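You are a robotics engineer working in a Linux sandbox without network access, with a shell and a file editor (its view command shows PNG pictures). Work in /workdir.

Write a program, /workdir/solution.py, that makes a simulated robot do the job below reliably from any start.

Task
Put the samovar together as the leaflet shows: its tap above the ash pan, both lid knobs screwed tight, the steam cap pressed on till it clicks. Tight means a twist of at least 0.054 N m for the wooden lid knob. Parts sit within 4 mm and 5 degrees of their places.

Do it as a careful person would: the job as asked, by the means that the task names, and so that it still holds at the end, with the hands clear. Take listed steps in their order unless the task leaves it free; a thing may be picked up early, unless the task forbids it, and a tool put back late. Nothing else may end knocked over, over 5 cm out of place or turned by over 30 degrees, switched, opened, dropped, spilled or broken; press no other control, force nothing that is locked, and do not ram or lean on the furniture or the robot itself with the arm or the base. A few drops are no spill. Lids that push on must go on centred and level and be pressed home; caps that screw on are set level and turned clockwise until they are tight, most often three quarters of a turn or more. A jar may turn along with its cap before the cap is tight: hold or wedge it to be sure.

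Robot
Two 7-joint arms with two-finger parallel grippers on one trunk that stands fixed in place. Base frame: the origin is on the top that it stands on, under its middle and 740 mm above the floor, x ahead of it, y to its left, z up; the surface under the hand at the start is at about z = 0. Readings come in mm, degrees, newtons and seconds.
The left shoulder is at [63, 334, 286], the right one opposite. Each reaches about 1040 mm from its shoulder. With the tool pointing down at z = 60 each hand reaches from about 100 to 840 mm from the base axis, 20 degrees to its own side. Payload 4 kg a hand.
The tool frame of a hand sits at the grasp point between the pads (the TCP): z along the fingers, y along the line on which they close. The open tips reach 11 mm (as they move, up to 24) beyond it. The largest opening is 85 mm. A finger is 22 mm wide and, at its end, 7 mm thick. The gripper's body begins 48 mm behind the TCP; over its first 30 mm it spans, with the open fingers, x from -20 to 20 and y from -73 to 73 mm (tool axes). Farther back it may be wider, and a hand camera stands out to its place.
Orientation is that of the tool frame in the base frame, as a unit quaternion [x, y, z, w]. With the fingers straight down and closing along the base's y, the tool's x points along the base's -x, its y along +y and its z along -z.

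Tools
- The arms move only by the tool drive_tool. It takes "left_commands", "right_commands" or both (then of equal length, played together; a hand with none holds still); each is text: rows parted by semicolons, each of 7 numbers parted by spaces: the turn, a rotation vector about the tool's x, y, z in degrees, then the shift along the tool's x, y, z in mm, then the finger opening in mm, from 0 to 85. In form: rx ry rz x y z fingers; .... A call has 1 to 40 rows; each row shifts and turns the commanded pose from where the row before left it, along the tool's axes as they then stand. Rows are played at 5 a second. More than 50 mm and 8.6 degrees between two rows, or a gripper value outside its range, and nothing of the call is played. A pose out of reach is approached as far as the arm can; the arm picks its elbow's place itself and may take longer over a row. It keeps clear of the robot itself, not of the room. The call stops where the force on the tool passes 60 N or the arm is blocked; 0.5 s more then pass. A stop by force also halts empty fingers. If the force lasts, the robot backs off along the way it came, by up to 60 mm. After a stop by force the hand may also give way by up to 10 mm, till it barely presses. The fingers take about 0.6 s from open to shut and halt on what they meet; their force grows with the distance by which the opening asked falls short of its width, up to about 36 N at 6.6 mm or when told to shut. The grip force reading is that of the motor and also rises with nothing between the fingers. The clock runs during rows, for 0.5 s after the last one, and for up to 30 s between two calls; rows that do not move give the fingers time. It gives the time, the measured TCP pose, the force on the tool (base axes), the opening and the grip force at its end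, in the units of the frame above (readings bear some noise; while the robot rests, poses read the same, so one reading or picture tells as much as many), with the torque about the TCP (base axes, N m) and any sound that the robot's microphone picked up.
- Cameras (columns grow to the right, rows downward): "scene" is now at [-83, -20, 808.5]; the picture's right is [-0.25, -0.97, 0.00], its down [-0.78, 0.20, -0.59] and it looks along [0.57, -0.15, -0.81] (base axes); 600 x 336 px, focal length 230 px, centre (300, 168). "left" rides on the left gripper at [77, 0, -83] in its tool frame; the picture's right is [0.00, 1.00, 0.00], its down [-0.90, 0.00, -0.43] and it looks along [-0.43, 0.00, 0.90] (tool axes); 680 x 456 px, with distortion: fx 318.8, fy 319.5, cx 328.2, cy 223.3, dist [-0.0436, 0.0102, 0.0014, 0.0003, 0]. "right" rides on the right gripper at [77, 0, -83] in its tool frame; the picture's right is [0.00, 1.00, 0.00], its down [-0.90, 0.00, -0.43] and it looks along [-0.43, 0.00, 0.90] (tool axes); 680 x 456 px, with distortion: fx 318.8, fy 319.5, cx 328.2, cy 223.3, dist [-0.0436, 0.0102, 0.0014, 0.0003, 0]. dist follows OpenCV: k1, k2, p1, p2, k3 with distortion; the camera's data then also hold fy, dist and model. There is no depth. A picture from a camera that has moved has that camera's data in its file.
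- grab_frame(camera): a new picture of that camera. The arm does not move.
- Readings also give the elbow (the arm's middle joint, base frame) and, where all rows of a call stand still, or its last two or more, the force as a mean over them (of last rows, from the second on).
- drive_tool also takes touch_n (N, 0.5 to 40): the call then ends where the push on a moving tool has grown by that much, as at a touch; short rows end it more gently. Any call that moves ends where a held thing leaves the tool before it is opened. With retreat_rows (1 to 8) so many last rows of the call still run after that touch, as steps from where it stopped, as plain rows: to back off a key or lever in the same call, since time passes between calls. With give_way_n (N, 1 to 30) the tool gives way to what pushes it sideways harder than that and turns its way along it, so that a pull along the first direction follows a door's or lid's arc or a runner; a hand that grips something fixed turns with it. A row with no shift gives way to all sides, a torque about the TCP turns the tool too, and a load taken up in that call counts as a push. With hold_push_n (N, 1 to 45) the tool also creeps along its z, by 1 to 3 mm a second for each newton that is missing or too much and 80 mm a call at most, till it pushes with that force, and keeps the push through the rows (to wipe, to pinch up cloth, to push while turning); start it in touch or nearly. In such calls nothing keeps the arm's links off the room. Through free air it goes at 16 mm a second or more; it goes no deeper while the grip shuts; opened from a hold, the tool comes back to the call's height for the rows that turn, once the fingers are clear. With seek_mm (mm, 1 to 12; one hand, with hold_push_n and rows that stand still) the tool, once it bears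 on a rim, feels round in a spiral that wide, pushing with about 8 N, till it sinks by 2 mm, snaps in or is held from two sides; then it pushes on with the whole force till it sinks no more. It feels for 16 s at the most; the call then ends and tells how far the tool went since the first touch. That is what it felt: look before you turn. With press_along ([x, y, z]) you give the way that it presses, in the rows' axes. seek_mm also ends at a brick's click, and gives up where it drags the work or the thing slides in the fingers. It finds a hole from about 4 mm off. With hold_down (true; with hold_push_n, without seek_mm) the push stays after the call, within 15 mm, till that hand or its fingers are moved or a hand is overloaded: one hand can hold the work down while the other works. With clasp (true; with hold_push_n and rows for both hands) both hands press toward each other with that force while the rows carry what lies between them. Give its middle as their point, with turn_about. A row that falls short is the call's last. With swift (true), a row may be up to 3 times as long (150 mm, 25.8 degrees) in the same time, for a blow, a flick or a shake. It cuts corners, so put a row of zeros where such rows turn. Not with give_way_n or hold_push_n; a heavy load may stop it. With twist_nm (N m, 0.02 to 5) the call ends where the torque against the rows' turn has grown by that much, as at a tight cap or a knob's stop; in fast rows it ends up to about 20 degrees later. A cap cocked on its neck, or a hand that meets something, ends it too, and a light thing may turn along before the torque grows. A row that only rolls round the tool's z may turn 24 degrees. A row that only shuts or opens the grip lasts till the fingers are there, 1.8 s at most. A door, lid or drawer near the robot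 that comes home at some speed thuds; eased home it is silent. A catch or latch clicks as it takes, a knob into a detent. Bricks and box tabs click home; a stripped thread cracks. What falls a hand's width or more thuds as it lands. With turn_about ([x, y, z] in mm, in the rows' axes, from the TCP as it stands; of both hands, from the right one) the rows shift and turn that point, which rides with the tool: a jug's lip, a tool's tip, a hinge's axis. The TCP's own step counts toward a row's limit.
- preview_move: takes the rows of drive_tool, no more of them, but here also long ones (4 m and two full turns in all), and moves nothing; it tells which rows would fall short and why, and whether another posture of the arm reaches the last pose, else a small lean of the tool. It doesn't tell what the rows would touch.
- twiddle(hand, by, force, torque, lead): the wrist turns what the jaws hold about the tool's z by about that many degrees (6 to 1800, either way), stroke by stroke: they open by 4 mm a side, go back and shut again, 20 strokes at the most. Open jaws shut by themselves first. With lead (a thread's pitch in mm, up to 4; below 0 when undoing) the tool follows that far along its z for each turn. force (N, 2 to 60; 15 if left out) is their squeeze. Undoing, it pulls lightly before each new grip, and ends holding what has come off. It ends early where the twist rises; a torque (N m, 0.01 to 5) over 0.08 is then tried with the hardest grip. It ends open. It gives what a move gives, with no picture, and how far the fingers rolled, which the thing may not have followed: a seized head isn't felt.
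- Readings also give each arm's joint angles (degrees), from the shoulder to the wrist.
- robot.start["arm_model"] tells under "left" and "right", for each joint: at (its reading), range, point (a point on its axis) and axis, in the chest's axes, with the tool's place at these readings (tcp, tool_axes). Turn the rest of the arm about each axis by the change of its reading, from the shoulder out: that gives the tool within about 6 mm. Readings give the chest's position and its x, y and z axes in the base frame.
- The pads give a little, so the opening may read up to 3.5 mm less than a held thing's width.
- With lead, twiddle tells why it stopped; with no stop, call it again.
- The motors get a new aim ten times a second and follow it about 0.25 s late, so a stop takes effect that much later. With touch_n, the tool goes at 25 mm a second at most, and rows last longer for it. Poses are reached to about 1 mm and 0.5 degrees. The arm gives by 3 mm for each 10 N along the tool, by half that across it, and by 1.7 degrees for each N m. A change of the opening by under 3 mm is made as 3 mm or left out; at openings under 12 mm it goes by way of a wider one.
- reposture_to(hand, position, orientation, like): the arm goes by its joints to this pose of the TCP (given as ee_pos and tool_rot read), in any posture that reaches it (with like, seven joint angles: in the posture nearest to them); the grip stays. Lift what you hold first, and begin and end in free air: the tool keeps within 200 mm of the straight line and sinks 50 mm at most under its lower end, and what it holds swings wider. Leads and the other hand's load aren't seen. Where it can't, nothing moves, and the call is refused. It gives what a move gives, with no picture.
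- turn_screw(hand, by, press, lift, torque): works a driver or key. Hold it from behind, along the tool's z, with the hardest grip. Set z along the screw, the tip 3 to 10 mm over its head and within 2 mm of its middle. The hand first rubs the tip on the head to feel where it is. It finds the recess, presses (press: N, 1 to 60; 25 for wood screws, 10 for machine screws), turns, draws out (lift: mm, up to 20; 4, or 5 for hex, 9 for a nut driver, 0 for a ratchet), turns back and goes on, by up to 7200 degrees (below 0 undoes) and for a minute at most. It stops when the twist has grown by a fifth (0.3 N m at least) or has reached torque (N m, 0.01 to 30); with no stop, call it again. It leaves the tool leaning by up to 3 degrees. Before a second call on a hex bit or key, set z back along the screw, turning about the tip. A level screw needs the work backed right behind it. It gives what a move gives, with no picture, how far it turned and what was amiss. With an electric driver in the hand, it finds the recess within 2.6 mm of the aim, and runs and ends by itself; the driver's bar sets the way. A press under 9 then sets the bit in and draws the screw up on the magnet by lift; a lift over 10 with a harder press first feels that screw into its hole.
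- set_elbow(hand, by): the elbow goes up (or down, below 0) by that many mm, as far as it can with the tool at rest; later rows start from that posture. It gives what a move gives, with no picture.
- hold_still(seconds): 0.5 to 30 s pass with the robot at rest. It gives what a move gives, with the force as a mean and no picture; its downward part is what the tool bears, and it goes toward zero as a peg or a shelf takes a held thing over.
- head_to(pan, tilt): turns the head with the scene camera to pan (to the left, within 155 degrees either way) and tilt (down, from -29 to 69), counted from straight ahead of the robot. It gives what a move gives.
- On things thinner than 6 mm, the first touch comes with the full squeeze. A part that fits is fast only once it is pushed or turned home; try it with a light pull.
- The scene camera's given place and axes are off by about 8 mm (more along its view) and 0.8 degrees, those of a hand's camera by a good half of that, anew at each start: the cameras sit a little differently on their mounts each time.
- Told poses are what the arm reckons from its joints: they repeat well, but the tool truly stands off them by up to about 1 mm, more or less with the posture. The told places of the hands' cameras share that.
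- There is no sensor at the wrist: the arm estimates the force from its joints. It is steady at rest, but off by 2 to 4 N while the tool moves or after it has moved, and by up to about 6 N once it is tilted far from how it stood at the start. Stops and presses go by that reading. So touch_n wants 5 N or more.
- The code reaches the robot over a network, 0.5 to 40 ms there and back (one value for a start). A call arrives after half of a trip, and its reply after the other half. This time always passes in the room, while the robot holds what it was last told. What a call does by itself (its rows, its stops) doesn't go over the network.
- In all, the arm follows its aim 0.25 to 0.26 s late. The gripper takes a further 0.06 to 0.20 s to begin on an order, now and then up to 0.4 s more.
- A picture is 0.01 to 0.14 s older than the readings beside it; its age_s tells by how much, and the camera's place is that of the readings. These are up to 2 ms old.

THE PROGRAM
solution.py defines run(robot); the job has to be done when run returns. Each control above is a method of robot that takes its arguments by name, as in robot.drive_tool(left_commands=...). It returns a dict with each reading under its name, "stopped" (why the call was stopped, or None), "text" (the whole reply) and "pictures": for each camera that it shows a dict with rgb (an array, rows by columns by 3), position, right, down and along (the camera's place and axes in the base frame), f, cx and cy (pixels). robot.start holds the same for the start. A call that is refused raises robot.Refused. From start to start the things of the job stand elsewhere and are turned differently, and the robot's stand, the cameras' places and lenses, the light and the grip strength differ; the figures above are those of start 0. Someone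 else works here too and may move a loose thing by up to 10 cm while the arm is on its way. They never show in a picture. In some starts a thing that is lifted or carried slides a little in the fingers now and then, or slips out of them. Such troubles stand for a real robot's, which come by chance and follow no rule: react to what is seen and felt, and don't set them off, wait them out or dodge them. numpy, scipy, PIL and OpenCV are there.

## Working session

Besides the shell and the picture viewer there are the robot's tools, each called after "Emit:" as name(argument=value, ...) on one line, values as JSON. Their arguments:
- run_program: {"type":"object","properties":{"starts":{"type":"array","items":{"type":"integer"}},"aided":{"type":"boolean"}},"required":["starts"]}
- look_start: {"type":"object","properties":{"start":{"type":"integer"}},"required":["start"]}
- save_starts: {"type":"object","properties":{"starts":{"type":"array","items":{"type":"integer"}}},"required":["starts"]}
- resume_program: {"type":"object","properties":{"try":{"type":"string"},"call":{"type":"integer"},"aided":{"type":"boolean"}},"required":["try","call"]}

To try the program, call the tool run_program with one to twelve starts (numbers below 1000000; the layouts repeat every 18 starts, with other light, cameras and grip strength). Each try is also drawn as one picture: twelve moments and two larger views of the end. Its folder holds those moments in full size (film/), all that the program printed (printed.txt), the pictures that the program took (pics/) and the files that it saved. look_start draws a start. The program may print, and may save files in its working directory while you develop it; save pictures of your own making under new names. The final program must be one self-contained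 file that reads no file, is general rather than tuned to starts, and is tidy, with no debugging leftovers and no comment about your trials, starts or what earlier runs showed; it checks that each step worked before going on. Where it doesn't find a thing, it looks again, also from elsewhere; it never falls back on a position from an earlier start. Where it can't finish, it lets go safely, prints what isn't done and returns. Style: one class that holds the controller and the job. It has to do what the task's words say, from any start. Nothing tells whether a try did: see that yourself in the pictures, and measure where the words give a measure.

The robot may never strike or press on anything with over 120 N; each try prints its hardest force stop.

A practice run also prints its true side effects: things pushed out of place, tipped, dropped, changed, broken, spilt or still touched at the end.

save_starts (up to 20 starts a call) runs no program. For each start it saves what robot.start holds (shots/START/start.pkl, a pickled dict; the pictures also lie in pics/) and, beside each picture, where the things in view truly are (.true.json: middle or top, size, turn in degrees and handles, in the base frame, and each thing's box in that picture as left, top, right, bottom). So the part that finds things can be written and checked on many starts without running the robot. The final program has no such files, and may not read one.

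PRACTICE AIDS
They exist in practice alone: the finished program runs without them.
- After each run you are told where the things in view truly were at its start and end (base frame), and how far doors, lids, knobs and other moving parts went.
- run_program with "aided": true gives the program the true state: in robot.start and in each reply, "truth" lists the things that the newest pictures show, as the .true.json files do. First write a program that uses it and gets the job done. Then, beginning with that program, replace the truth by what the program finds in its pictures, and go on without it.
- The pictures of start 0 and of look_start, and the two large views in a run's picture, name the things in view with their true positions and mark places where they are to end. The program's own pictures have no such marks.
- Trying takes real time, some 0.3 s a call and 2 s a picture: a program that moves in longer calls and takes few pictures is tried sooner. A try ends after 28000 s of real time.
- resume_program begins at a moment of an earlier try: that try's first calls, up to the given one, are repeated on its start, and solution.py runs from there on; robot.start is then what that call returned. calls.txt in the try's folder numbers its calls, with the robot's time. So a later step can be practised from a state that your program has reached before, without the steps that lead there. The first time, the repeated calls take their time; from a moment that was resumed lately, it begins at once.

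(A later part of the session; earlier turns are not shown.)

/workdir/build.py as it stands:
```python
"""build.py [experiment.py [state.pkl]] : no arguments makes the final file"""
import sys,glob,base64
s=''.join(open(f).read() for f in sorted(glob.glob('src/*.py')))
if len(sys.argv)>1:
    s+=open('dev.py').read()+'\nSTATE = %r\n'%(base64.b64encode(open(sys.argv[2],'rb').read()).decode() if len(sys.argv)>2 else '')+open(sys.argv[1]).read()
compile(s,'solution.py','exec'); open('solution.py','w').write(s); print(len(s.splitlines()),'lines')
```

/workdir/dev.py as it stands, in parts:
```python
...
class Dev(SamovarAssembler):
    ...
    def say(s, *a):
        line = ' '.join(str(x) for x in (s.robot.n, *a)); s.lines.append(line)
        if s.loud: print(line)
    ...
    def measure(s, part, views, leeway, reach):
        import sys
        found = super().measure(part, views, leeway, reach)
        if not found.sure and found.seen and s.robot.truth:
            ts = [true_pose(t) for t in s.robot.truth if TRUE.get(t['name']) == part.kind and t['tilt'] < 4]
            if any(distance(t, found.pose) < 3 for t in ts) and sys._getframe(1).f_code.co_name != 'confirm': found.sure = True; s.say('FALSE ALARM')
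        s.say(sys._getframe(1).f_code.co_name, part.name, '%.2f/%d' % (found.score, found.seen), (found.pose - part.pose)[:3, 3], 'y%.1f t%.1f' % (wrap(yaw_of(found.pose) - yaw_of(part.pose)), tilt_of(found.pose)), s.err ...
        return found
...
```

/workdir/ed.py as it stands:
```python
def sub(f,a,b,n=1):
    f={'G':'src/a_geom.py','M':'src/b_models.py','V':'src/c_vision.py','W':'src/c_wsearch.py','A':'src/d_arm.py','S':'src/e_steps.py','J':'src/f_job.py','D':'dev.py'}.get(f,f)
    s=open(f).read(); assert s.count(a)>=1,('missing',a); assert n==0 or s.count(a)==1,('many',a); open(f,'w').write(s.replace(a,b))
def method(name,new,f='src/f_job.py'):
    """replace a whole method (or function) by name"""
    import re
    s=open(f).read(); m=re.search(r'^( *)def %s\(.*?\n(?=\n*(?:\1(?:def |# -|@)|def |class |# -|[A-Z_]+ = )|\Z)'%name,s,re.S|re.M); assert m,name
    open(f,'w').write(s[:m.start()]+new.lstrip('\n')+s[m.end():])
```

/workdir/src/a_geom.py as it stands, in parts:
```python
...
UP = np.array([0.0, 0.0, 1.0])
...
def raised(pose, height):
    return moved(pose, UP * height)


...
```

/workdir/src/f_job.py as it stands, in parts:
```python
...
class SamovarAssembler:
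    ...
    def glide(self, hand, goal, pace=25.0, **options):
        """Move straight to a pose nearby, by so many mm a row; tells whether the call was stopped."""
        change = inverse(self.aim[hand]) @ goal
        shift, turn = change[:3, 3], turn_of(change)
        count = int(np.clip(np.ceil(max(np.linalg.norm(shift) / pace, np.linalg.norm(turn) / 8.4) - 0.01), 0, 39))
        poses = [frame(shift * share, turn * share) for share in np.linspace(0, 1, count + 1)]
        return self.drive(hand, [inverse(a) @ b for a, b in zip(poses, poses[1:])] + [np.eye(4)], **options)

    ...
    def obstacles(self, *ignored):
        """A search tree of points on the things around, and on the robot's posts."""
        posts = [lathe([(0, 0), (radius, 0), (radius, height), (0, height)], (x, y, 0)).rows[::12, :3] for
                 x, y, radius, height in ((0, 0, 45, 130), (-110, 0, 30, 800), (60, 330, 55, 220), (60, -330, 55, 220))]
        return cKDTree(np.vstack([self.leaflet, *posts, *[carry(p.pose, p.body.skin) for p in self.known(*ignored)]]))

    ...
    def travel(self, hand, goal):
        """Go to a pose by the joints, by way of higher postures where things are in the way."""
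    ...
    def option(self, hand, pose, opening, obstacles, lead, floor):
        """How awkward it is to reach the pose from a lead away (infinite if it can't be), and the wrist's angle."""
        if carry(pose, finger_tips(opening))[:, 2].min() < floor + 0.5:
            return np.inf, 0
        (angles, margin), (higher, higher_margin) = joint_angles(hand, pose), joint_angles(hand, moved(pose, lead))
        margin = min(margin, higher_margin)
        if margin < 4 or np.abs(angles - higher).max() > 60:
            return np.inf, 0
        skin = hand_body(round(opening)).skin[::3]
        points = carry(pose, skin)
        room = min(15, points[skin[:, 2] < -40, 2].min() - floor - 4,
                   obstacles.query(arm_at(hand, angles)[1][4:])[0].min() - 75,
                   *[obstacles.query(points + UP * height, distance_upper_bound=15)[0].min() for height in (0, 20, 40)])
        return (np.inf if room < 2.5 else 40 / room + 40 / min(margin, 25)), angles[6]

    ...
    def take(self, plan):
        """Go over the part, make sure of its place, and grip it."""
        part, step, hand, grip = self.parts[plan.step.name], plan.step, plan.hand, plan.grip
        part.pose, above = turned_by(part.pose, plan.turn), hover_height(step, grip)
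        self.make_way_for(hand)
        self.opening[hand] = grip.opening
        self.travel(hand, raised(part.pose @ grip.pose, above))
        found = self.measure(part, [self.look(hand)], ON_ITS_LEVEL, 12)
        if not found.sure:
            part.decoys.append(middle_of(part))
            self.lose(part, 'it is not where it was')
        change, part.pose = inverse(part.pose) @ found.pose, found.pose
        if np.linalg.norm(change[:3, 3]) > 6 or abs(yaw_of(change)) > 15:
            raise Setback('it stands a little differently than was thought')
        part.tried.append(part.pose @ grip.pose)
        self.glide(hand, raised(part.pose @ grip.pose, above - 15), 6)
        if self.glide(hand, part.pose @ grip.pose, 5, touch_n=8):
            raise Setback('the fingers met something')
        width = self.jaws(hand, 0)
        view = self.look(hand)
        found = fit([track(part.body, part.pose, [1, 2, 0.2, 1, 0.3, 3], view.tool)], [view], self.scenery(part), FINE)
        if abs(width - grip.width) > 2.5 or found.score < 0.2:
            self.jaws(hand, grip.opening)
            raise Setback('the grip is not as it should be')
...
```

```bash
cd /workdir; cat src/c_vision.py src/c_wsearch.py
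```

```text
# ---------------------------------------------------------------- pictures

# How freely a pose is fitted, in mm along and degrees about x, y and z.
MOUNT_LEEWAY = np.array([4, 4, 5, 0.6, 0.6, 0.6])
STANDING = np.array([5, 5, 1, 0, 0, 5])
ON_ITS_LEVEL = np.array([5, 5, 0.3, 0, 0, 5])
ASKEW = np.array([4, 4, 3, 8, 8, 5])
SEATED = np.array([3, 3, 1, 1.5, 1.5, 4])
SLIDING = np.array([0.5, 0.3, 2, 1, 3, 0.7])
FINE = (2, 1.5, 1, 1, 0.8)
FIXED_POINT = 128


def make_view(picture, mount=np.eye(4)):
    """A picture with its lens, its camera's pose and its smoothed colours."""
    told = np.eye(4)
    u, _, vt = np.linalg.svd(np.array([picture['right'], picture['down'], picture['along']]).T)
    told[:3, :3], told[:3, 3] = u @ vt, picture['position']
    rgb = np.ascontiguousarray(picture['rgb'])
    lab = cv2.cvtColor(cv2.GaussianBlur(rgb.astype(np.float32) / 255, (0, 0), 0.8), cv2.COLOR_RGB2Lab)
    lab = (lab * np.float32([1.0, 1.5, 1.5]) * FIXED_POINT).astype(np.int16)
    return Record(rgb=rgb, lab=lab, told=told, pose=told @ mount, screens=[], free=None,
                  focal=np.array([picture['f'], picture.get('fy', picture['f'])]),
                  centre=np.array([picture['cx'], picture['cy']]), size=np.array(rgb.shape[1::-1]),
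                  dist=np.array(picture.get('dist', np.zeros(5)), float))


def project(view, points):
    local = (points - view.pose[:3, 3]) @ view.pose[:3, :3]
    depth = np.maximum(local[..., 2], 1e-3)
    x, y = np.clip(local[..., 0] / depth, -2, 2), np.clip(local[..., 1] / depth, -2, 2)
    k1, k2, p1, p2, _ = view.dist
    r2 = x * x + y * y
    grow = 1 + r2 * (k1 + k2 * r2)
    bent = [x * grow + 2 * p1 * x * y + p2 * (r2 + 2 * x * x), y * grow + 2 * p2 * x * y + p1 * (r2 + 2 * y * y)]
    return np.stack(bent, -1) * view.focal + view.centre


def in_picture(view, pixels, margin=4):
    return ((pixels > margin) & (pixels < view.size - 1 - margin)).all(-1)


def sample(image, pixels):
    grid = pixels.astype(np.float32).reshape(len(pixels), -1, 2)
    values = cv2.remap(image, grid, None, cv2.INTER_LINEAR, borderMode=cv2.BORDER_REPLICATE)
    return values.reshape(pixels.shape[:-1] + image.shape[2:]) / np.float32(FIXED_POINT)


def shown_edges(view, body, pose, others=()):
    """Indices and weights of the body's edge samples that the view shows, about 3 pixels apart."""
    rows, eye = body.rows, view.pose[:3, 3]
    sight = carry(inverse(pose), eye) - rows[:, :3]
    first, second = (sight * rows[:, 6:9]).sum(1) > 0, (sight * rows[:, 9:12]).sum(1) > 0
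    weight = np.where(first != second, 1.0, rows[:, 12] * first) * ~body.seam
    index = np.flatnonzero(weight)
    pixels = project(view, carry(pose, rows[index, :3]))
    index = index[in_picture(view, pixels)]
    clear = carry(pose, rows[index, :3] + 1.3 * unit(rows[index, 6:9] + rows[index, 9:12]))
    for other, place in [*view.screens, (body, pose), *others]:
        if len(index):
            keep = ~blocked(other, place, clear, eye)
            index, clear = index[keep], clear[keep]
    index = index[np.argsort(-weight[index], kind='stable')]
    cells = (project(view, carry(pose, rows[index, :3])) // 2.5).astype(int) @ [1, 1000]
    index = index[np.unique(cells, return_index=True)[1]]
    return index, weight[index]


def edge_pixels(view, rows, pose):
    """Edge samples as points in the room, as pixels, and as normals in the picture."""
    turn = np.swapaxes(pose[..., :3, :3], -1, -2)
    points = rows[:, :3] @ turn + pose[..., None, :3, 3]
    pixels = project(view, points)
    tangent = unit(project(view, points + 0.1 * rows[:, 3:6] @ turn) - pixels)
    return points, pixels, tangent[..., ::-1] * [1, -1]


def edge_strength(view, pixels, normals):
    """How strongly the picture changes across, rather than along, the given edges."""
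    across, along = (np.linalg.norm(sample(view.lab, pixels + way) - sample(view.lab, pixels - way), axis=-1) / 2
                     for way in (normals, normals[..., ::-1] * [1, -1]))
    return np.maximum(across - along, 0)


def match_edges(view, pixels, normals, scale):
    """For each edge sample, the offset along its normal to the likeliest edge in the picture, and its worth."""
    offsets = np.arange(-np.ceil(2.5 * scale + 1), np.ceil(2.5 * scale + 1) + 0.1, 0.5)
    strength = edge_strength(view, pixels[:, None] + offsets[:, None] * normals[:, None], normals[:, None])
    left, middle, right = strength[:, :-2], strength[:, 1:-1], strength[:, 2:]
    worth = middle ** 2 / (middle ** 2 + 9) * ((middle >= left) & (middle > right))
    best = (worth * middle ** 0.3 * np.exp(-0.5 * (offsets[1:-1] / (1.3 * scale)) ** 2)).argmax(1)
    at = np.arange(len(best)), best
    fine = 0.25 * (left[at] - right[at]) / np.minimum(left[at] - 2 * middle[at] + right[at], -1e-6)
    return offsets[1:-1][best] + np.clip(fine, -0.25, 0.25), worth[at]


def sweep_edges(view, pixels, normals, weight, reach):
    """Like match_edges, but for the one shift of all samples together that puts most of them on edges."""
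    line = np.linspace(-reach, reach, 25)
    shifts, stride = np.stack(np.meshgrid(line, line), -1).reshape(-1, 2), len(pixels) // 120 + 1
    strength = edge_strength(view, pixels[::stride] + shifts[:, None], normals[::stride])
    scores = strength / (strength + 5) @ weight[::stride] / weight[::stride].sum()
    return normals @ shifts[scores.argmax()], np.full(len(pixels), scores.max() - np.median(scores))


def pixel_slopes(view, points, normals):
    """How far each point's pixel moves along its normal for a millimetre along each base axis."""
    pixels = project(view, points)
    return np.stack([((project(view, points + step) - pixels) * normals).sum(1) for step in np.eye(3) * 0.1], 1) * 10


def track(body, pose, leeway, pivot=None):
    """A body whose pose may be fitted; the leeway is in mm and degrees along and about the pivot's axes."""
    return Record(body=body, first=pose, pose=pose, leeway=np.maximum(leeway, 1e-3), change=np.zeros(6),
                  pivot=frame(pose[:3, 3]) if pivot is None else pivot, score=0.0, seen=0.0)


def fit(tracks, views, others=(), scales=(4, 3, 2, 1.5, 1, 1, 0.8), mount=None):
    """Move the tracks, and the camera's mount if one is given, until their edges lie on those in the views."""
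    count = 6 * len(tracks) + 6
    stiffness = np.concatenate([t.leeway for t in tracks] + [MOUNT_LEEWAY if mount else np.full(6, 1e-3)]) ** -2.0
    shown = {}
    for turn, scale in enumerate(scales):
        change = np.concatenate([t.change for t in tracks] + [mount.change if mount else np.zeros(6)])
        normal, pull = np.diag(stiffness), -stiffness * change
        for number, thing in enumerate(tracks):
            slots = np.r_[6 * number:6 * number + 6, count - 6:count]
            around = [*others, *[(t.body, t.pose) for t in tracks if t is not thing]]
            found = thing.seen = 0.0
            for place, view in enumerate(views):
                if turn % 3 == 0:
                    shown[number, place] = shown_edges(view, thing.body, thing.pose, around)
                index, weight = shown[number, place]
                if len(index) < 8:
                    continue
                points, pixels, normals = edge_pixels(view, thing.body.rows[index], thing.pose)
                if scale > 3:
                    offsets, worth = sweep_edges(view, pixels, normals, weight, scale)
                else:
                    offsets, worth = match_edges(view, pixels, normals, scale)
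                slopes = pixel_slopes(view, points, normals)
                rates = np.c_[rates_about(thing.pivot, points, slopes), -rates_about(view.pose, points, slopes)]
                found += (weight * worth * np.exp(-0.5 * (offsets / 1.2) ** 2)).sum()
                thing.seen += weight.sum()
                doubt = 1 + (offsets / scale) ** 2 if scale <= 3 else 1 + 4 * np.mean(offsets ** 2) / scale ** 2
                weight = weight * worth / (doubt ** 2 * min(scale, 1.5) ** 2 * (2 + weight.sum() / 100))
                normal[np.ix_(slots, slots)] += rates.T @ (rates * weight[:, None])
                pull[slots] += rates.T @ (weight * offsets)
            thing.score = found / max(thing.seen, 8)
        change = (change + np.linalg.solve(normal, pull)).reshape(-1, 6)
        for thing, own in zip(tracks, change):
            thing.change = own
            thing.pose = thing.pivot @ frame(own[:3], own[3:]) @ inverse(thing.pivot) @ thing.first
        if mount:
            mount.change = change[-1]
            for view in views:
                view.pose = view.told @ frame(mount.change[:3], mount.change[3:])
    return tracks[0]


def rates_about(pivot, points, slopes):
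    """How far the pixels move for a shift along, and a turn about, each of the pivot's axes."""
    turning = np.radians(np.cross(points - pivot[:3, 3], slopes))
    return np.c_[slopes @ pivot[:3, :3], turning @ pivot[:3, :3]]


def likeliest(views, body, pose, spans, others=(), pivot=None):
    """The pose that puts most of the body's edges on edges in the views; spans give (reach, step) for each freedom."""
    lines = [step * np.arange(-(reach // step), reach // step + 1) for reach, step in
             (spans.get(freedom, (0, 1)) for freedom in ('x', 'y', 'z', 'roll', 'pitch', 'yaw'))]
    changes = np.stack(np.meshgrid(*lines), -1).reshape(-1, 6)
    moves, pivot = np.tile(np.eye(4), (len(changes), 1, 1)), frame(pose[:3, 3]) if pivot is None else pivot
    moves[:, :3, 3], moves[:, :3, :3] = changes[:, :3], Rotation.from_rotvec(changes[:, 3:], degrees=True).as_matrix()
    poses, total = pivot @ moves @ inverse(pivot) @ pose, -1e-6 * np.abs(changes).sum(1)
    for view in views:
        index, weight = shown_edges(view, body, pose, others)
        if len(index) >= 8:
            stride = len(index) // 150 + 1
            strength = edge_strength(view, *edge_pixels(view, body.rows[index[::stride]], poses)[1:])
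            total += strength ** 2 / (strength ** 2 + 9) @ weight[::stride] * stride
    return poses[total.argmax()]


def facing(views, kind, pose):
    """The pose turned so that a round part's marks lie where the views show them."""
    if kind not in ('grate', 'boiler', 'lid', 'teapot'):
        return pose
    return likeliest(views, marks_of(kind), pose, dict(yaw=(180, 1.5)), pivot=pose)


def recess_contrast(view, foot):
    """How much darker the middle of the foot's front wall looks than its ends; None if the view does not show it."""
    patches = carry(foot, np.stack(np.meshgrid([-1.5, 0, 1.5], [-42], [35, 37.5, 40]), -1).reshape(-1, 3)
                    + np.array([-36, -20, 0, 20, 36])[:, None, None] * [1, 0, 0])
    eye, pixels = view.pose[:3, 3], project(view, patches)
    if (unit(patches[2, 4] - eye) @ foot[:3, 1] < 0.35 or not in_picture(view, pixels).all()
            or any(blocked(*screen, patches[:, 4], eye).any() for screen in view.screens)):
        return None
    light = np.log(sample(view.lab, pixels)[..., 0].mean(1) + 5)
    return min(light[0] - light[1:3].mean(), light[4] - light[2:4].mean())


# ---------------------------------------------------------------- searching the table

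LEAFLET_HEIGHT = 280
YAWS = {'foot': range(0, 90, 5), 'ash pan': range(0, 360, 10), 'boiler': range(0, 360, 8), 'teapot': range(0, 360, 8),
        'tap plug': range(0, 180, 20)}


@lru_cache(maxsize=None)
def outline_of(kind, rest):
    """Samples of the level edges that a part shows from above, as rows of point and tangent."""
    body, pose = body_of(kind), resting(kind, rest)
    above = make_view(dict(rgb=np.zeros((400, 400, 3), np.uint8), right=(1, 0, 0), down=(0, -1, 0), along=(0, 0, -1),
                           position=(0, 0, 900), f=900, cx=200, cy=200))
    index, weight = shown_edges(above, body, pose)
    rows = placed(body.rows[np.sort(index[weight == 1])], None, pose).rows
    rows = rows[np.abs(rows[:, 5]) < 0.5, :6]
    return rows[np.unique(np.linspace(0, len(rows) - 1, 70).astype(int))]


def free_pixels(view):
    """A mask of the pixels that the robot's hand leaves free."""
    mask = np.full(view.size[::-1], FIXED_POINT, np.uint8)
    for body, pose in view.screens:
        points = carry(pose, body.skin[::3])
        for pixel in project(view, points[carry(inverse(view.pose), points)[:, 2] > 25]):
            cv2.circle(mask, (int(pixel[0]), int(pixel[1])), 13, 0, -1)
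    return mask


def area_under(views):
    """The lowest and highest corner of the part of the table that the views look down on."""
    eyes = np.array([view.pose[:2, 3] for view in views])
    return np.array([eyes.min(0) - 330, eyes.max(0) + 330])


def level_edges(views, area, height):
    """A level plane in 2 mm cells: how well (in per cent) the views show an edge there in each of 8 directions."""
    count = ((area[1] - area[0]) // 2).astype(int)
    sums = np.zeros((3, *count[::-1]), np.float32)
    for view in views:
        below = view.pose[:2, 3] - area[0]
        low, high = (np.clip((below + side * 330) // 2, 0, count).astype(int) for side in (-1, 1))
        if (high - low).min() < 3:
            continue
        lines = [area[0, i] + 2.0 * np.arange(low[i], high[i]) for i in (0, 1)]
        grid = np.stack(np.meshgrid(*lines, [height]), -1)[:, :, 0].astype(np.float32)
        pixels = project(view, grid)
        nearness = np.maximum(1 - ((grid[..., :2] - area[0] - below) ** 2).sum(-1) / 330 ** 2, 0)
        weight = sample(view.free, pixels) * in_picture(view, pixels) * nearness
        lab = sample(view.lab, pixels)
        dx, dy = cv2.Sobel(lab, -1, 1, 0, scale=1 / 8), cv2.Sobel(lab, -1, 0, 1, scale=1 / 8)
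        xx, xy, yy = (np.einsum('ijk,ijk->ij', a, b) for a, b in ((dx, dx), (dx, dy), (dy, dy)))
        sums[:, low[1]:high[1], low[0]:high[0]] += [(yy - xx) * weight / (xx + yy + 30),
                                                    -2 * xy * weight / (xx + yy + 30), weight]
    even, odd = sums[:2] / (sums[2] + 0.6)
    return [(100 * np.maximum(np.cos(angle) * even + np.sin(angle) * odd, -0.3)).astype(np.int8)
            for angle in np.arange(8, dtype=np.float32) * np.pi / 4]


def outline_map(level, kind, floor, rest=STANDS):
    """For each cell, how well the kind's outline matches the levels when it rests there, and at which yaw."""
    outline = outline_of(kind, rest)
    heights = np.round((outline[:, 2] + floor) / 4) * 4
    depth, width = level(heights[0])[0].shape
    best, best_yaw = np.zeros((2, depth, width), np.int16)
    rim = 64
    for yaw in YAWS.get(kind, [0]) if rest == STANDS else range(0, 360, min(10, int(310 / np.ptp(outline[:, 0])))):
        rows = carry(upright((0, 0, 0), yaw), outline.reshape(-1, 2, 3))
        places = np.round(rows[:, 0, :2] / 2).astype(int) + rim
        ways = np.round(np.arctan2(rows[:, 1, 1], rows[:, 1, 0]) * 8 / np.pi).astype(int) % 8
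        match = np.zeros((depth, width), np.int16)
        for (x, y), way, height in zip(places, ways, heights):
            match[rim:-rim, rim:-rim] += level(height)[way][y:y + depth - 2 * rim, x:x + width - 2 * rim]
        best_yaw[match > best] = yaw
        best = np.maximum(best, match)
    return best / np.float32(100 * len(heights)), best_yaw


def peaks(score, yaw, area, floor, count):
    """Upright poses at the highest peaks of a map."""
    score = score.copy()
    for _ in range(count):
        row, column = np.unravel_index(score.argmax(), score.shape)
        yield upright((*(area[0] + 2 * np.array([column, row])), floor), yaw[row, column]), score[row, column]
        cv2.circle(score, (int(column), int(row)), 9, -1, -1)


def settle(views, kind, rest, spot, others):
    """Fit a part to the views that rests near a spot and on its level."""
    lying = resting(kind, rest)
    for scales in ((3, 2, 1.5), (1.5, 1, 1)):
        found = fit([track(body_of(kind), spot @ lying, ON_ITS_LEVEL, spot)], views, others, scales)
        moved_to = found.pose @ inverse(lying)
        spot = upright((*moved_to[:2, 3], spot[2, 3]), yaw_of(moved_to))
        found.pose, spot = spot @ lying, facing(views, kind, spot)
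    return found


def middle_of(part):
    """The spot on which a part rests."""
    return (part.pose @ inverse(resting(part.kind, rest_at(part.kind, part.pose))))[:2, 3]


def rough_place(views, kind):
    """Where a large round part stands, from views whose camera may be off by a centimetre."""
    total, area, slack = 0, area_under(views), cv2.getStructuringElement(cv2.MORPH_ELLIPSE, (11, 11))
    for view in views:
        score, yaw = outline_map(lru_cache(maxsize=None)(partial(level_edges, [view], area)), kind, BOARD)
        total = total + cv2.GaussianBlur(cv2.dilate(score, slack), (0, 0), 2) ** 3
    return next(peaks(total, yaw, area, BOARD, 1))[0]


def feature_points(views):
    """Points in the room at which printed or patterned marks show in two views."""
    finder, found = cv2.SIFT_create(1200), []
    for view in views:
        marks, looks = finder.detectAndCompute(view.rgb, view.free)
        if len(marks) > 1:
            lens = np.array([[view.focal[0], 0, view.centre[0]], [0, view.focal[1], view.centre[1]], [0, 0, 1]])
            flat = cv2.undistortPoints(cv2.KeyPoint_convert(marks)[:, None], lens, view.dist)[:, 0]
            found.append((view.pose[:3, 3], unit(np.c_[flat, np.ones(len(flat))] @ view.pose[:3, :3].T), looks))
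    points = [np.zeros((0, 3))]
    for (eye, rays, looks), (other_eye, other_rays, other_looks) in combinations(found, 2):
        pairs = np.array([(a.queryIdx, a.trainIdx) for a, b in cv2.BFMatcher().knnMatch(looks, other_looks, 2)
                          if a.distance < 0.75 * b.distance], int).reshape(-1, 2)
        first, second = rays[pairs[:, 0]], other_rays[pairs[:, 1]]
        normal = np.cross(first, second)
        reach = (np.cross(other_eye - eye, second) * normal).sum(1) / np.maximum((normal ** 2).sum(1), 1e-9)
        sound = (np.abs(unit(normal) @ (other_eye - eye)) < 1.5) & (np.linalg.norm(normal, axis=1) > 0.08)
        points.append((eye + reach[:, None] * first)[sound & (reach > 120)])
    return np.vstack(points)


def leaflet_face(views):
    """Points all over the standing leaflet's face: the steep plane that bears the most marks."""
    points = feature_points(views)
    points = thinned(points[(points[:, 2] > 25) & (points[:, 2] < LEAFLET_HEIGHT)], 6)
    if len(points) < 30:
        return np.zeros((0, 3))
    a, b, c = points[np.random.default_rng(0).integers(len(points), size=(3, 400))]
    normals = unit(np.cross(b - a, c - a))
    near = np.abs(((points - a[:, None]) * normals[:, None]).sum(2)) < 4
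    steep = np.linalg.norm(normals[:, :2], axis=1) > 0.6
    points = points[near[(near.sum(1) * steep).argmax()]]
    middle = points.mean(0)
    normal = np.linalg.svd(points - middle, full_matrices=False)[2][2]
    across = unit(np.cross(UP, normal))
    slope = np.cross(normal, across)
    if len(points) < 30 or slope[2] < 0.6:
        return np.zeros((0, 3))
    left, right = np.percentile((points - middle) @ across, [2, 98])
    return np.array([middle + across * side + slope * (height - middle[2]) / slope[2]
                     for side in np.arange(left - 50, right + 60, 10) for height in range(0, LEAFLET_HEIGHT, 10)])
```

```bash
cd /workdir; cat /tmp/dbg.py; echo ------; cat x7.py; echo -----; cat ln.sh; SEED=0 timeout 550 python /tmp/dbg.py 0 x fall:knob fall:steam_cap fall:tap_plug fall:strainer fall:flue_pipe 2>&1 | tail -30
```

```text
import re
s=open('/workdir/fake.py').read()
s=s.replace("F=Fake(); run(F)","""
_t=SamovarAssembler.travel
def travel(s,hand,goal):
    try: _t(s,hand,goal)
    except Setback as e:
        import sys
        if "clear" not in str(e): raise
        here=np.array(s.state[hand+'_joint angles']); there=joint_angles(hand,goal)[0]; ob=s.obstacles()
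        print('FAIL from',sys._getframe(1).f_code.co_name,hand,here.round(),there.round(),'room',s.room_at(hand,here,ob),s.room_at(hand,there,ob),s.tool(hand)[:3,3],goal[:3,3],'tilt',tilt_of(goal))
        for p in higher_postures(hand,there): print('  ',np.round(p),arm_at(hand,p)[0][:3,3],round(s.room_at(hand,p,ob)))
        raise SystemExit
SamovarAssembler.travel=travel
F=Fake(); run(F)""")
exec(s)
------
def experiment(d):
    import random
    rng = random.Random(int(abs(d.state['right_ee_pos'][0] * 10 + d.state['left_ee_pos'][1] * 7 + d.state['left_ee_pos'][0] * 1000)))
    d.survey(); d.front_known = True
    board = [t for s in d.shots for t in s['truth'] if t['name'] == 'boiler board'][0]; bx, by = board['centre'][:2]; d.say('board', board)
    flat = [(x, y) for x in (610, 670) for y in (by + 200, by + 262, by + 324)] + [(x, y) for x in (290,) for y in (by - 60, by + 10, by + 80, by + 150, by + 220)] + [(bx + 110, by - 100)]
    edges = [(bx - 160, by + 90), (bx - 100, by + 160), (bx + 20, by + 160), (bx - 160, by - 30)]
    steps = {s.name: s for s in STEPS}; out = []
    for name in ('tap plug', 'flue pipe', 'left knob', 'right knob', 'steam cap', 'crown', 'strainer', 'teapot lid', 'teapot'):
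        step, part = steps[name], d.parts[name]
        h, v, edge = rng.choice((35, 35, 80, 160, 280)), rng.choice((0, 100, 200, 200)), rng.random() < 0.2
        try:
            if part.lost: continue
            obst = d.obstacles(part); R = np.ptp(part.body.rough[:, 0]) / 2
            spots = [np.array(p) + [rng.uniform(-3, 3), rng.uniform(-3, 3)] for p in (edges if edge else []) + rng.sample(flat, len(flat))]
            for n, p in enumerate(spots):
                if obst.query([[*p, z] for z in (10, 40, 80)])[0].min() < R + 22: continue
                spot = upright((*p, 8 + h), yaw_of(part.pose)); plan = d.plan(step, part.pose, spot, 20 * UP)
                if plan: break
            else: d.say('no spot', name); continue
            edge = edge and n < 4; hand = plan.hand
            d.take(step, plan); d.lift()
            over = turned_by(spot, plan.spin) @ inverse(d.held.pose)
            fall = 0.3 + np.sqrt(2 * (h + 8) / 9810); way = np.array([1., 0, 0]) if p[0] > 450 else np.array([0, 1., 0])
            d.travel(hand, moved(over, -way * v * (0.4 + fall - 0.25))); d.look(hand)
            sh = over[:3, :3].T @ way * v / 5; w = min(85, d.held.grip.release + 6); d.held = None
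            d.state = d.robot.drive_tool(**{hand + '_commands': ';'.join('0 0 0 %.2f %.2f %.2f %.1f' % (*sh * (k < 5), 0 if k < 2 else w) for k in range(9))}); d.opening[hand] = w; d.aim[hand] = d.tool(hand)
            heard = re.findall(r'heard: (.*)', d.state['text'])
            d.glide(hand, raised(d.aim[hand], max(0, 230 - d.aim[hand][2, 3])) if d.aim[hand][2, 3] < 230 else d.aim[hand], 20); d.look(hand)
            ts = [t for t in d.robot.truth if TRUE.get(t['name']) == part.kind]
            t = min(ts, key=lambda t: np.linalg.norm(np.array(t['centre'][:2]) - p)) if ts else None
            d.say('DROP', name, 'h', h, 'v', v, 'edge' * edge, heard, t and ((np.array(t['centre'][:2]) - p).round(), 'z', t['foot_top_z'], 'tilt', t['tilt']))
            if t: part.pose = upright((*t['centre'][:2], t['foot_top_z'][0]), t['yaw'])
            else: part.lost = True
        except Setback as e:
            d.say('SETBACK', name, e)
            if d.held: d.recover()
            d.look(hand); d.say('AFTER', name, [(t['centre'], t['tilt']) for t in d.robot.truth if TRUE.get(t['name']) == part.kind]); part.lost = True
        d.dump()
    for spot in ((600, by + 260), (330, by + 60), (450, by + 120)): d.look_all_round('right', np.array(spot))
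    d.mark()
-----
#!/bin/bash
# ln.sh RUN [regex]
grep -E "${2:-.}" runs/$1/lines.txt | sed 's/stopped in row/row/; s/(right hand).*//; s/(left hand).*//; s/  */ /g; s/\[ /[/g; s/ \]/]/g; s/-0\. /0 /g; s/\. / /g; s/\.\]/]/g' | cut -c1-${3:-170}
FELL tap plug 100 [ 453. -633.] top to 6 gap 52 t167
126 SETBACK tap plug it slipped out of the fingers
Setback with the tap plug: it slipped out of the fingers.
    salvage right cost 27 gc 10
FELL flue pipe 92 [ 432. -506.] top to -97 gap 181 t275
198 SETBACK flue pipe it slipped out of the fingers
Setback with the flue pipe: it slipped out of the fingers.
    salvage right cost 12 gc 0
FELL steam cap 141 [701.  32.] top to -97 gap 34 t416
297 SETBACK steam cap it slipped out of the fingers
Setback with the steam cap: it slipped out of the fingers.
    salvage right cost 21 gc 8
    salvage right cost 21 gc 8
FELL knob 124 [701.  -7.] top to 108 gap 46 t564
405 SETBACK left knob it slipped out of the fingers
Setback with the left knob: it slipped out of the fingers.
    salvage right cost 11 gc 0
    salvage right cost 20 gc 8
FELL strainer 78 [580. 119.] top to -119 gap 141 t1123
648 SETBACK strainer it slipped out of the fingers
Setback with the strainer: it slipped out of the fingers.
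    salvage left cost 18 gc 8
The samovar is assembled.
0 sim 1262 {'drive': 528, 'roll': 174, 'reposture': 322, 'twiddle': 238} cpu 64
```

```bash
cd /workdir; (SEED=6 timeout 500 python /tmp/dbg.py 0 x fall:knob fall:steam_cap fall:tap_plug fall:strainer fall:flue_pipe 2>&1 | tail -14 > /tmp/o1.txt) & (SEED=0 timeout 500 python /tmp/dbg.py 0 quiet fall:knob fall:steam_cap fall:tap_plug fall:strainer fall:flue_pipe 2>&1 | tail -14 > /tmp/o2.txt); wait; cat /tmp/o1.txt; echo ----; cat /tmp/o2.txt; cat fake.py | cut -c1-220
```

```text
    salvage right cost 19 gc 5
    salvage right cost 21 gc 8
FELL knob 90 [587. -54.] top to -54 gap 16 t652
459 SETBACK left knob it slipped out of the fingers
Setback with the left knob: it slipped out of the fingers.
    salvage right cost 30 gc 15
FAIL from take right [  25.   39.    0.   71.   -4.   67. -131.] [  4.  80.   0.  36. -48. 101. 129.] room 34.342495157297265 1.5017077608395988 [572.9 -63.7 201.2] [597.7 -69.   70.1] tilt 120.00000000000001
   [  4.  80.   0.  36. -48. 101. 129.] [597.7 -69.   70.1] 2
   [  1.  74. -10.  38. -40. 102. 123.] [597.7 -69.  130.1] 1
   [ -3.  71. -26.  37. -29. 102. 114.] [597.7 -69.  190.1] 1
   [ -6.  70. -42.  32. -18. 105. 105.] [597.7 -69.  250.1] 40
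   [ -3.  67. -37.  24. -25. 112. 100.] [597.7 -69.  310.1] 40
   [ -3.  60. -37.  24. -25. 115. 100.] [579.2 -75.8 374.7] 40
   [ -3.  53. -37.  24. -25. 115. 100.] [564.6 -75.1 435.7] 40
----
    salvage right cost 12 gc 0
FELL steam cap 141 [701.  32.] top to -97 gap 34 t416
Setback with the steam cap: it slipped out of the fingers.
    salvage right cost 21 gc 8
    salvage right cost 21 gc 8
FELL knob 124 [701.  -7.] top to 108 gap 46 t564
Setback with the left knob: it slipped out of the fingers.
    salvage right cost 11 gc 0
    salvage right cost 20 gc 8
FELL strainer 78 [580. 119.] top to -119 gap 141 t1123
Setback with the strainer: it slipped out of the fingers.
    salvage left cost 18 gc 8
The samovar is assembled.
0 sim 1262 {'drive': 528, 'roll': 174, 'reposture': 322, 'twiddle': 238} cpu 78
"""a kinematic stand-in with oracle vision, to catch plain bugs: python fake.py START [loud] [trouble...]"""
import sys,pickle,json,glob,os,numpy as np,time
exec(open('solution.py').read())
st=sys.argv[1]; S=pickle.load(open(f'shots/{st}/start.pkl','rb')); truth=[]
for f in glob.glob(f'shots/{st}/pics/*.true.json'):
    for t in json.load(open(f))['things']:
        if not any(t['name']==u['name'] and t['centre']==u['centre'] for u in truth): truth.append(t)
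TROUBLE=sys.argv[3:]
W=[Record(kind=TRUE[t['name']],pose=true_pose(t),t=t) for t in truth if t['name'] in TRUE]
LEAF=[w for w in W if w.kind=='leaflet']; W=[w for w in W if w.kind!='leaflet']
assert len(W)==14,[w.kind for w in W]
def nearest(body,pose):
    k=[k for k in SHAPES if body_of(k) is body][0]; k='lid' if k=='lid marks' else k
    return min([w for w in W if w.kind==k],key=lambda w:distance(w.pose,pose))
def like(w,pose):
    p=w.pose; per={'grate':36,'foot':90,'tap plug':180,'lid':360,'ash pan':360,'boiler':360,'teapot':360}.get(w.kind,1e-3)
    d=yaw_of(inverse(p)@pose); return turned_by(p,d-wrap(d,per))
def fit(tracks,views,others=(),scales=(),mount=None):
    for t in tracks:
        w=nearest(t.body,t.pose); ok=distance(w.pose,t.pose)<14 and len(views)
        t.score=.7 if ok else .1; t.seen=100
        if ok: t.pose=like(w,t.pose)
    return tracks[0]
likeliest=lambda views,body,pose,*a,**k:pose
facing=lambda views,kind,pose:pose
def recess_contrast(view,foot): return .5*(abs(yaw_of(inverse(nearest(body_of('foot'),foot).pose)@foot))<10)
def leaflet_face(views):
    if not LEAF: return np.zeros((0,3))
    t=LEAF[0].t; P=upright([*t['centre'][:2],0],t['yaw'])
    return carry(P,[(x,-96+z*.5,z) for x in range(-210,211,10) for z in range(0,270,10)])
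def free_pixels(v): return None
def make_view(p,m=None): return Record(pose=frame(p['position']),told=frame(p['position']),screens=[])
def search(s,parts,views):
    for p in parts: p.lost=True
    for p in parts:
        c=[w for w in W if w.kind==p.kind and not any(q.pose is not None and not q.lost and q.kind==p.kind and distance(q.pose,w.pose)<9 for q in s.parts.values())
           and sum(np.linalg.norm((v.pose-w.pose)[:2,3])<250 for v in views)>1]
        if c: p.pose=turned_by(c[0].pose,90*(p.kind=='foot')); p.lost=False
def calibrate(s,h,views): s.mounts[h].known=any(v.hand==h for v in views)
def examine(s,part):
    hand=s.nearest_hand(middle_of(part)); spot=middle_of(part); side=np.degrees(np.arctan2(*(SHOULDER[hand][:2]-spot)[::-1])); s.make_way_for(hand); v=s.look_from(hand,part,(side-65,side+65),-15)
    if len(v)<2: print('   examine views',len(v),spot)
    part.pose=nearest(part.body,part.pose).pose
    if 30<tilt_of(part.pose)<170 and part.kind!='tap plug': part.pose=min((turned_by(part.pose,a) for a in range(360)),key=lambda P:P[2,0])
    return Record(pose=part.pose,score=.7,seen=100)
SamovarAssembler.examine=examine
LAST=[0]; _take=SamovarAssembler.take
def take(s,plan):
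    LAST[0]=plan.grip
    if tilt_of(s.parts[plan.step.name].pose)>30: print('    salvage',plan.hand,'cost %.0f gc %.0f'%(plan.cost,plan.grip.cost))
    _take(s,plan)
SamovarAssembler.take=take
RNG=np.random.default_rng(int(os.environ.get('SEED',0)))
SamovarAssembler.search=search; SamovarAssembler.calibrate=calibrate
class Fake:
    class Refused(Exception): pass
    def __init__(s): s.start=dict(S,truth=truth*('truth' in TROUBLE),stopped=None,text=''); s.s=dict(s.start); s.held=None; s.turned=0; s.cost={}; s.nheld=0
    def put(s,h,T,q,dt,what):
        s.s=dict(s.s,stopped=None,text=''); s.s[h+'_ee_pos']=T[:3,3].tolist(); s.s[h+'_tool_rot']=Rotation.from_matrix(T[:3,:3]).as_quat().tolist(); s.s['time_s']+=dt
        s.cost[what]=s.cost.get(what,0)+dt
        if q is None:
            q,m=joint_angles(h,T); assert m>0,('reach',T)
        s.s[h+'_joint angles']=list(q)
        if s.held and s.held[0]==h:
            s.held[1].pose=T@s.held[2]; s.nheld+=1
            if 'drop:'+s.held[1].kind.replace(' ','_') in TROUBLE and s.nheld==2:
                TROUBLE.remove('drop:'+s.held[1].kind.replace(' ','_')); w=s.held[1]; w.pose=upright((*(w.pose[:2,3]+5),8),yaw_of(w.pose)+10); s.held=None; s.s[h+'_width']=0
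            if s.held: s.fall(h)
        return s.s
    def fall(s,h):
        w=s.held[1]; key='fall:'+w.kind.replace(' ','_')
        if key in TROUBLE and s.nheld==int(os.environ.get('NH',1)):
            TROUBLE.remove(key); r=FALLEN[w.kind][RNG.integers(len(FALLEN[w.kind]))]; tree=cKDTree(np.vstack([carry(o.pose,body_of(o.kind).skin)[:,:2] for o in W if o is not w]))
            while True:
                xy=w.pose[:2,3]+RNG.uniform(-70,70,2); P=upright((*xy,8*RNG.integers(2)),RNG.uniform(0,360))@resting(w.kind,r)
                if tree.query(carry(P,body_of(w.kind).skin)[:,:2])[0].min()>2 and xy[0]<715: break
            w.pose=P; s.held=None; s.s[h+'_width']=0; print('FELL',w.kind,r.tilt,xy.round(),'top to %.0f'%np.degrees(np.arctan2(P[1,2],P[0,2])),'gap %.0f'%tree.query(carry(P,body_of(w.kind).skin)[:,:2])[0].min(),'t%.0f'%
    def T(s,h): return frame(s.s[h+'_ee_pos'],Rotation.from_quat(s.s[h+'_tool_rot']).as_rotvec(degrees=True))
    def drive_tool(s,**k):
        h='left' if 'left_commands' in k else 'right'; T=T0=s.T(h); rows=[[float(x) for x in r.split()] for r in k[h+'_commands'].split(';')]
        assert len(rows)<=40; stop=None; dt=.5; text=''
        for v in rows:
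            assert np.linalg.norm(v[3:6])<=50 and np.linalg.norm(v[:3])<=8.6 and 0<=v[6]<=85,v
            T2=T@frame(v[3:6],v[:3]); dt+=max(.2,np.linalg.norm(v[3:6])/25*('touch_n' in k))
            if s.held and s.held[0]==h and 'touch_n' in k:
                w=s.held[1]; P=T2@s.held[2]; step=[x for x in STEPS if x.kind==w.kind][0]
                z=8 if np.linalg.norm((P-W0.pose)[:2,3])>110 else SEAT[step.name]+step.proud
                low=carry(P,body_of(w.kind).rows[:,:3])[:,2].min() if z==8 else P[2,3]
                if low<z and step.way[2]: T=raised(T2,z-low); stop="row's line"; break
            if not s.held and k.get('touch_n',0)>=16: text='heard: snap'; w=[w for w in W if w.kind=='steam cap'][0]; w.pose[2,3]=SEAT['steam cap']; stop="row's line"; break
            T=T2
        q=s.s[h+'_joint angles']; roll=np.abs(T[:3,2:]-T0[:3,2:]).max()<.01
        s.put(h,T,[*q[:6],q[6]+SENSE[h][6]*sum(r[2] for r in rows)] if roll else None,dt,'roll' if roll and len(rows)>1 else 'drive'); o=rows[-1][6]
        assert abs(s.s[h+'_joint angles'][6])<=175
        if o==0 and not s.held and s.s[h+'_width']>0:
            c=[(np.linalg.norm(carry(w.pose,g.pose[:3,3])-T[:3,3]),i,g.width) for i,w in enumerate(W) for x in STEPS if x.kind==w.kind for g in (x.grips if tilt_of(w.pose)<30 else salvage(x,rest_at(w.kind,w.pose),0).grip
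            if min(c)[0]<(8 if tilt_of(W[min(c)[1]].pose)<30 else 35): w=W[min(c)[1]]; s.held=(h,w,inverse(T)@w.pose,min(c)[2] if tilt_of(w.pose)<30 else LAST[0].width); s.nheld=0
        if o>0 and s.held and s.held[0]==h: s.held=None
        s.s[h+'_width']=s.held[3] if s.held and s.held[0]==h else o; s.s['stopped']=stop; s.s['text']=text; return s.s
    def reposture_to(s,hand,position,orientation,like):
        for t in list(TROUBLE):
            if t.startswith('move:') and s.s['time_s']>float(t.split(':')[2]):
                TROUBLE.remove(t); w=[w for w in W if w.kind==t.split(':')[1].replace('_',' ')][0]; w.pose=moved(w.pose,(-50,40,0),(0,0,20))
        return s.put(hand,frame(position,Rotation.from_quat(orientation).as_rotvec(degrees=True)),like,1+np.abs(np.subtract(like,s.s[hand+'_joint angles'])).max()/20,'reposture')
    def twiddle(s,hand,by,**k):
        T=turned_by(s.T(hand),by); s.put(hand,T,None,7,'twiddle'); s.turned+=1
        w=min([w for w in W if w.kind=='knob'],key=lambda w:distance(w.pose,T)); w.pose[2,3]=max(w.pose[2,3]-.27,SEAT['left knob'])
        if w.pose[2,3]==SEAT['left knob']: s.s['stopped']='tight'
        return s.s
    def grab_frame(s,camera): return dict(pictures={camera:{}},text='',truth=[])
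W0=[w for w in W if w.kind=='foot'][0]; SEAT={'foot':0}
for x in STEPS: SEAT[x.name]=SEAT[x.base]+x.seat[2]
os.makedirs('/tmp/fake',exist_ok=True); os.chdir('/tmp/fake'); t=time.time()
Dev.say=lambda s,*a: print(s.robot.n,*a) if sys.argv[2:3]==['loud'] or a[0] in ('SETBACK','end') and sys.argv[2:3]!=['quiet'] else 0
F=Fake(); run(F); print(st,'sim %.0f'%F.s['time_s'],{k:round(v) for k,v in F.cost.items()},'cpu %.0f'%(time.time()-t))
```

```bash
cd /workdir; cat > /tmp/e.py <<'EOF'
from ed import *
sub('J', """                   *[obstacles.query(points + UP * height, distance_upper_bound=15)[0].min() for height in (0, 20, 40)])""",
"""                   *[obstacles.query(points + shift, distance_upper_bound=15)[0].min()
                     for shift in (0, 20 * UP, 40 * UP, lead)])""")
sub('J', """        self.opening[hand] = grip.opening
        self.travel(hand, raised(part.pose @ grip.pose, above))""", """        self.opening[hand] = grip.opening
        part.tried.append(part.pose @ grip.pose)
        self.travel(hand, raised(part.pose @ grip.pose, above))""")
sub('J', """        part.tried.append(part.pose @ grip.pose)
        self.glide(hand, raised(part.pose @ grip.pose, above - 15), 6)""", """        self.glide(hand, raised(part.pose @ grip.pose, above - 15), 6)""")
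sub('D', "!= 'confirm': found.sure = True; s.say('FALSE ALARM')", "!= 'confirm': s.say('FALSE ALARM')")
EOF
PYTHONPATH=. python /tmp/e.py; cat x6.py; python build.py x6.py; (SEED=6 timeout 500 python fake.py 0 quiet fall:knob fall:steam_cap fall:tap_plug 2>&1 | tail -5 > /tmp/o1.txt) & (timeout 500 python fake.py 5 quiet 2>&1 | tail -14 > /tmp/o2.txt); wait; cat /tmp/o1.txt /tmp/o2.txt
```

```text
def experiment(d): d.run()
1818 lines
Setback with the left knob: there is no clear way.
    salvage right cost 29 gc 19
    salvage right cost 20 gc 8
The samovar is assembled.
0 sim 1128 {'drive': 488, 'roll': 143, 'reposture': 260, 'twiddle': 238} cpu 139
The samovar is assembled.
5 sim 800 {'drive': 355, 'roll': 71, 'reposture': 137, 'twiddle': 238} cpu 25
```

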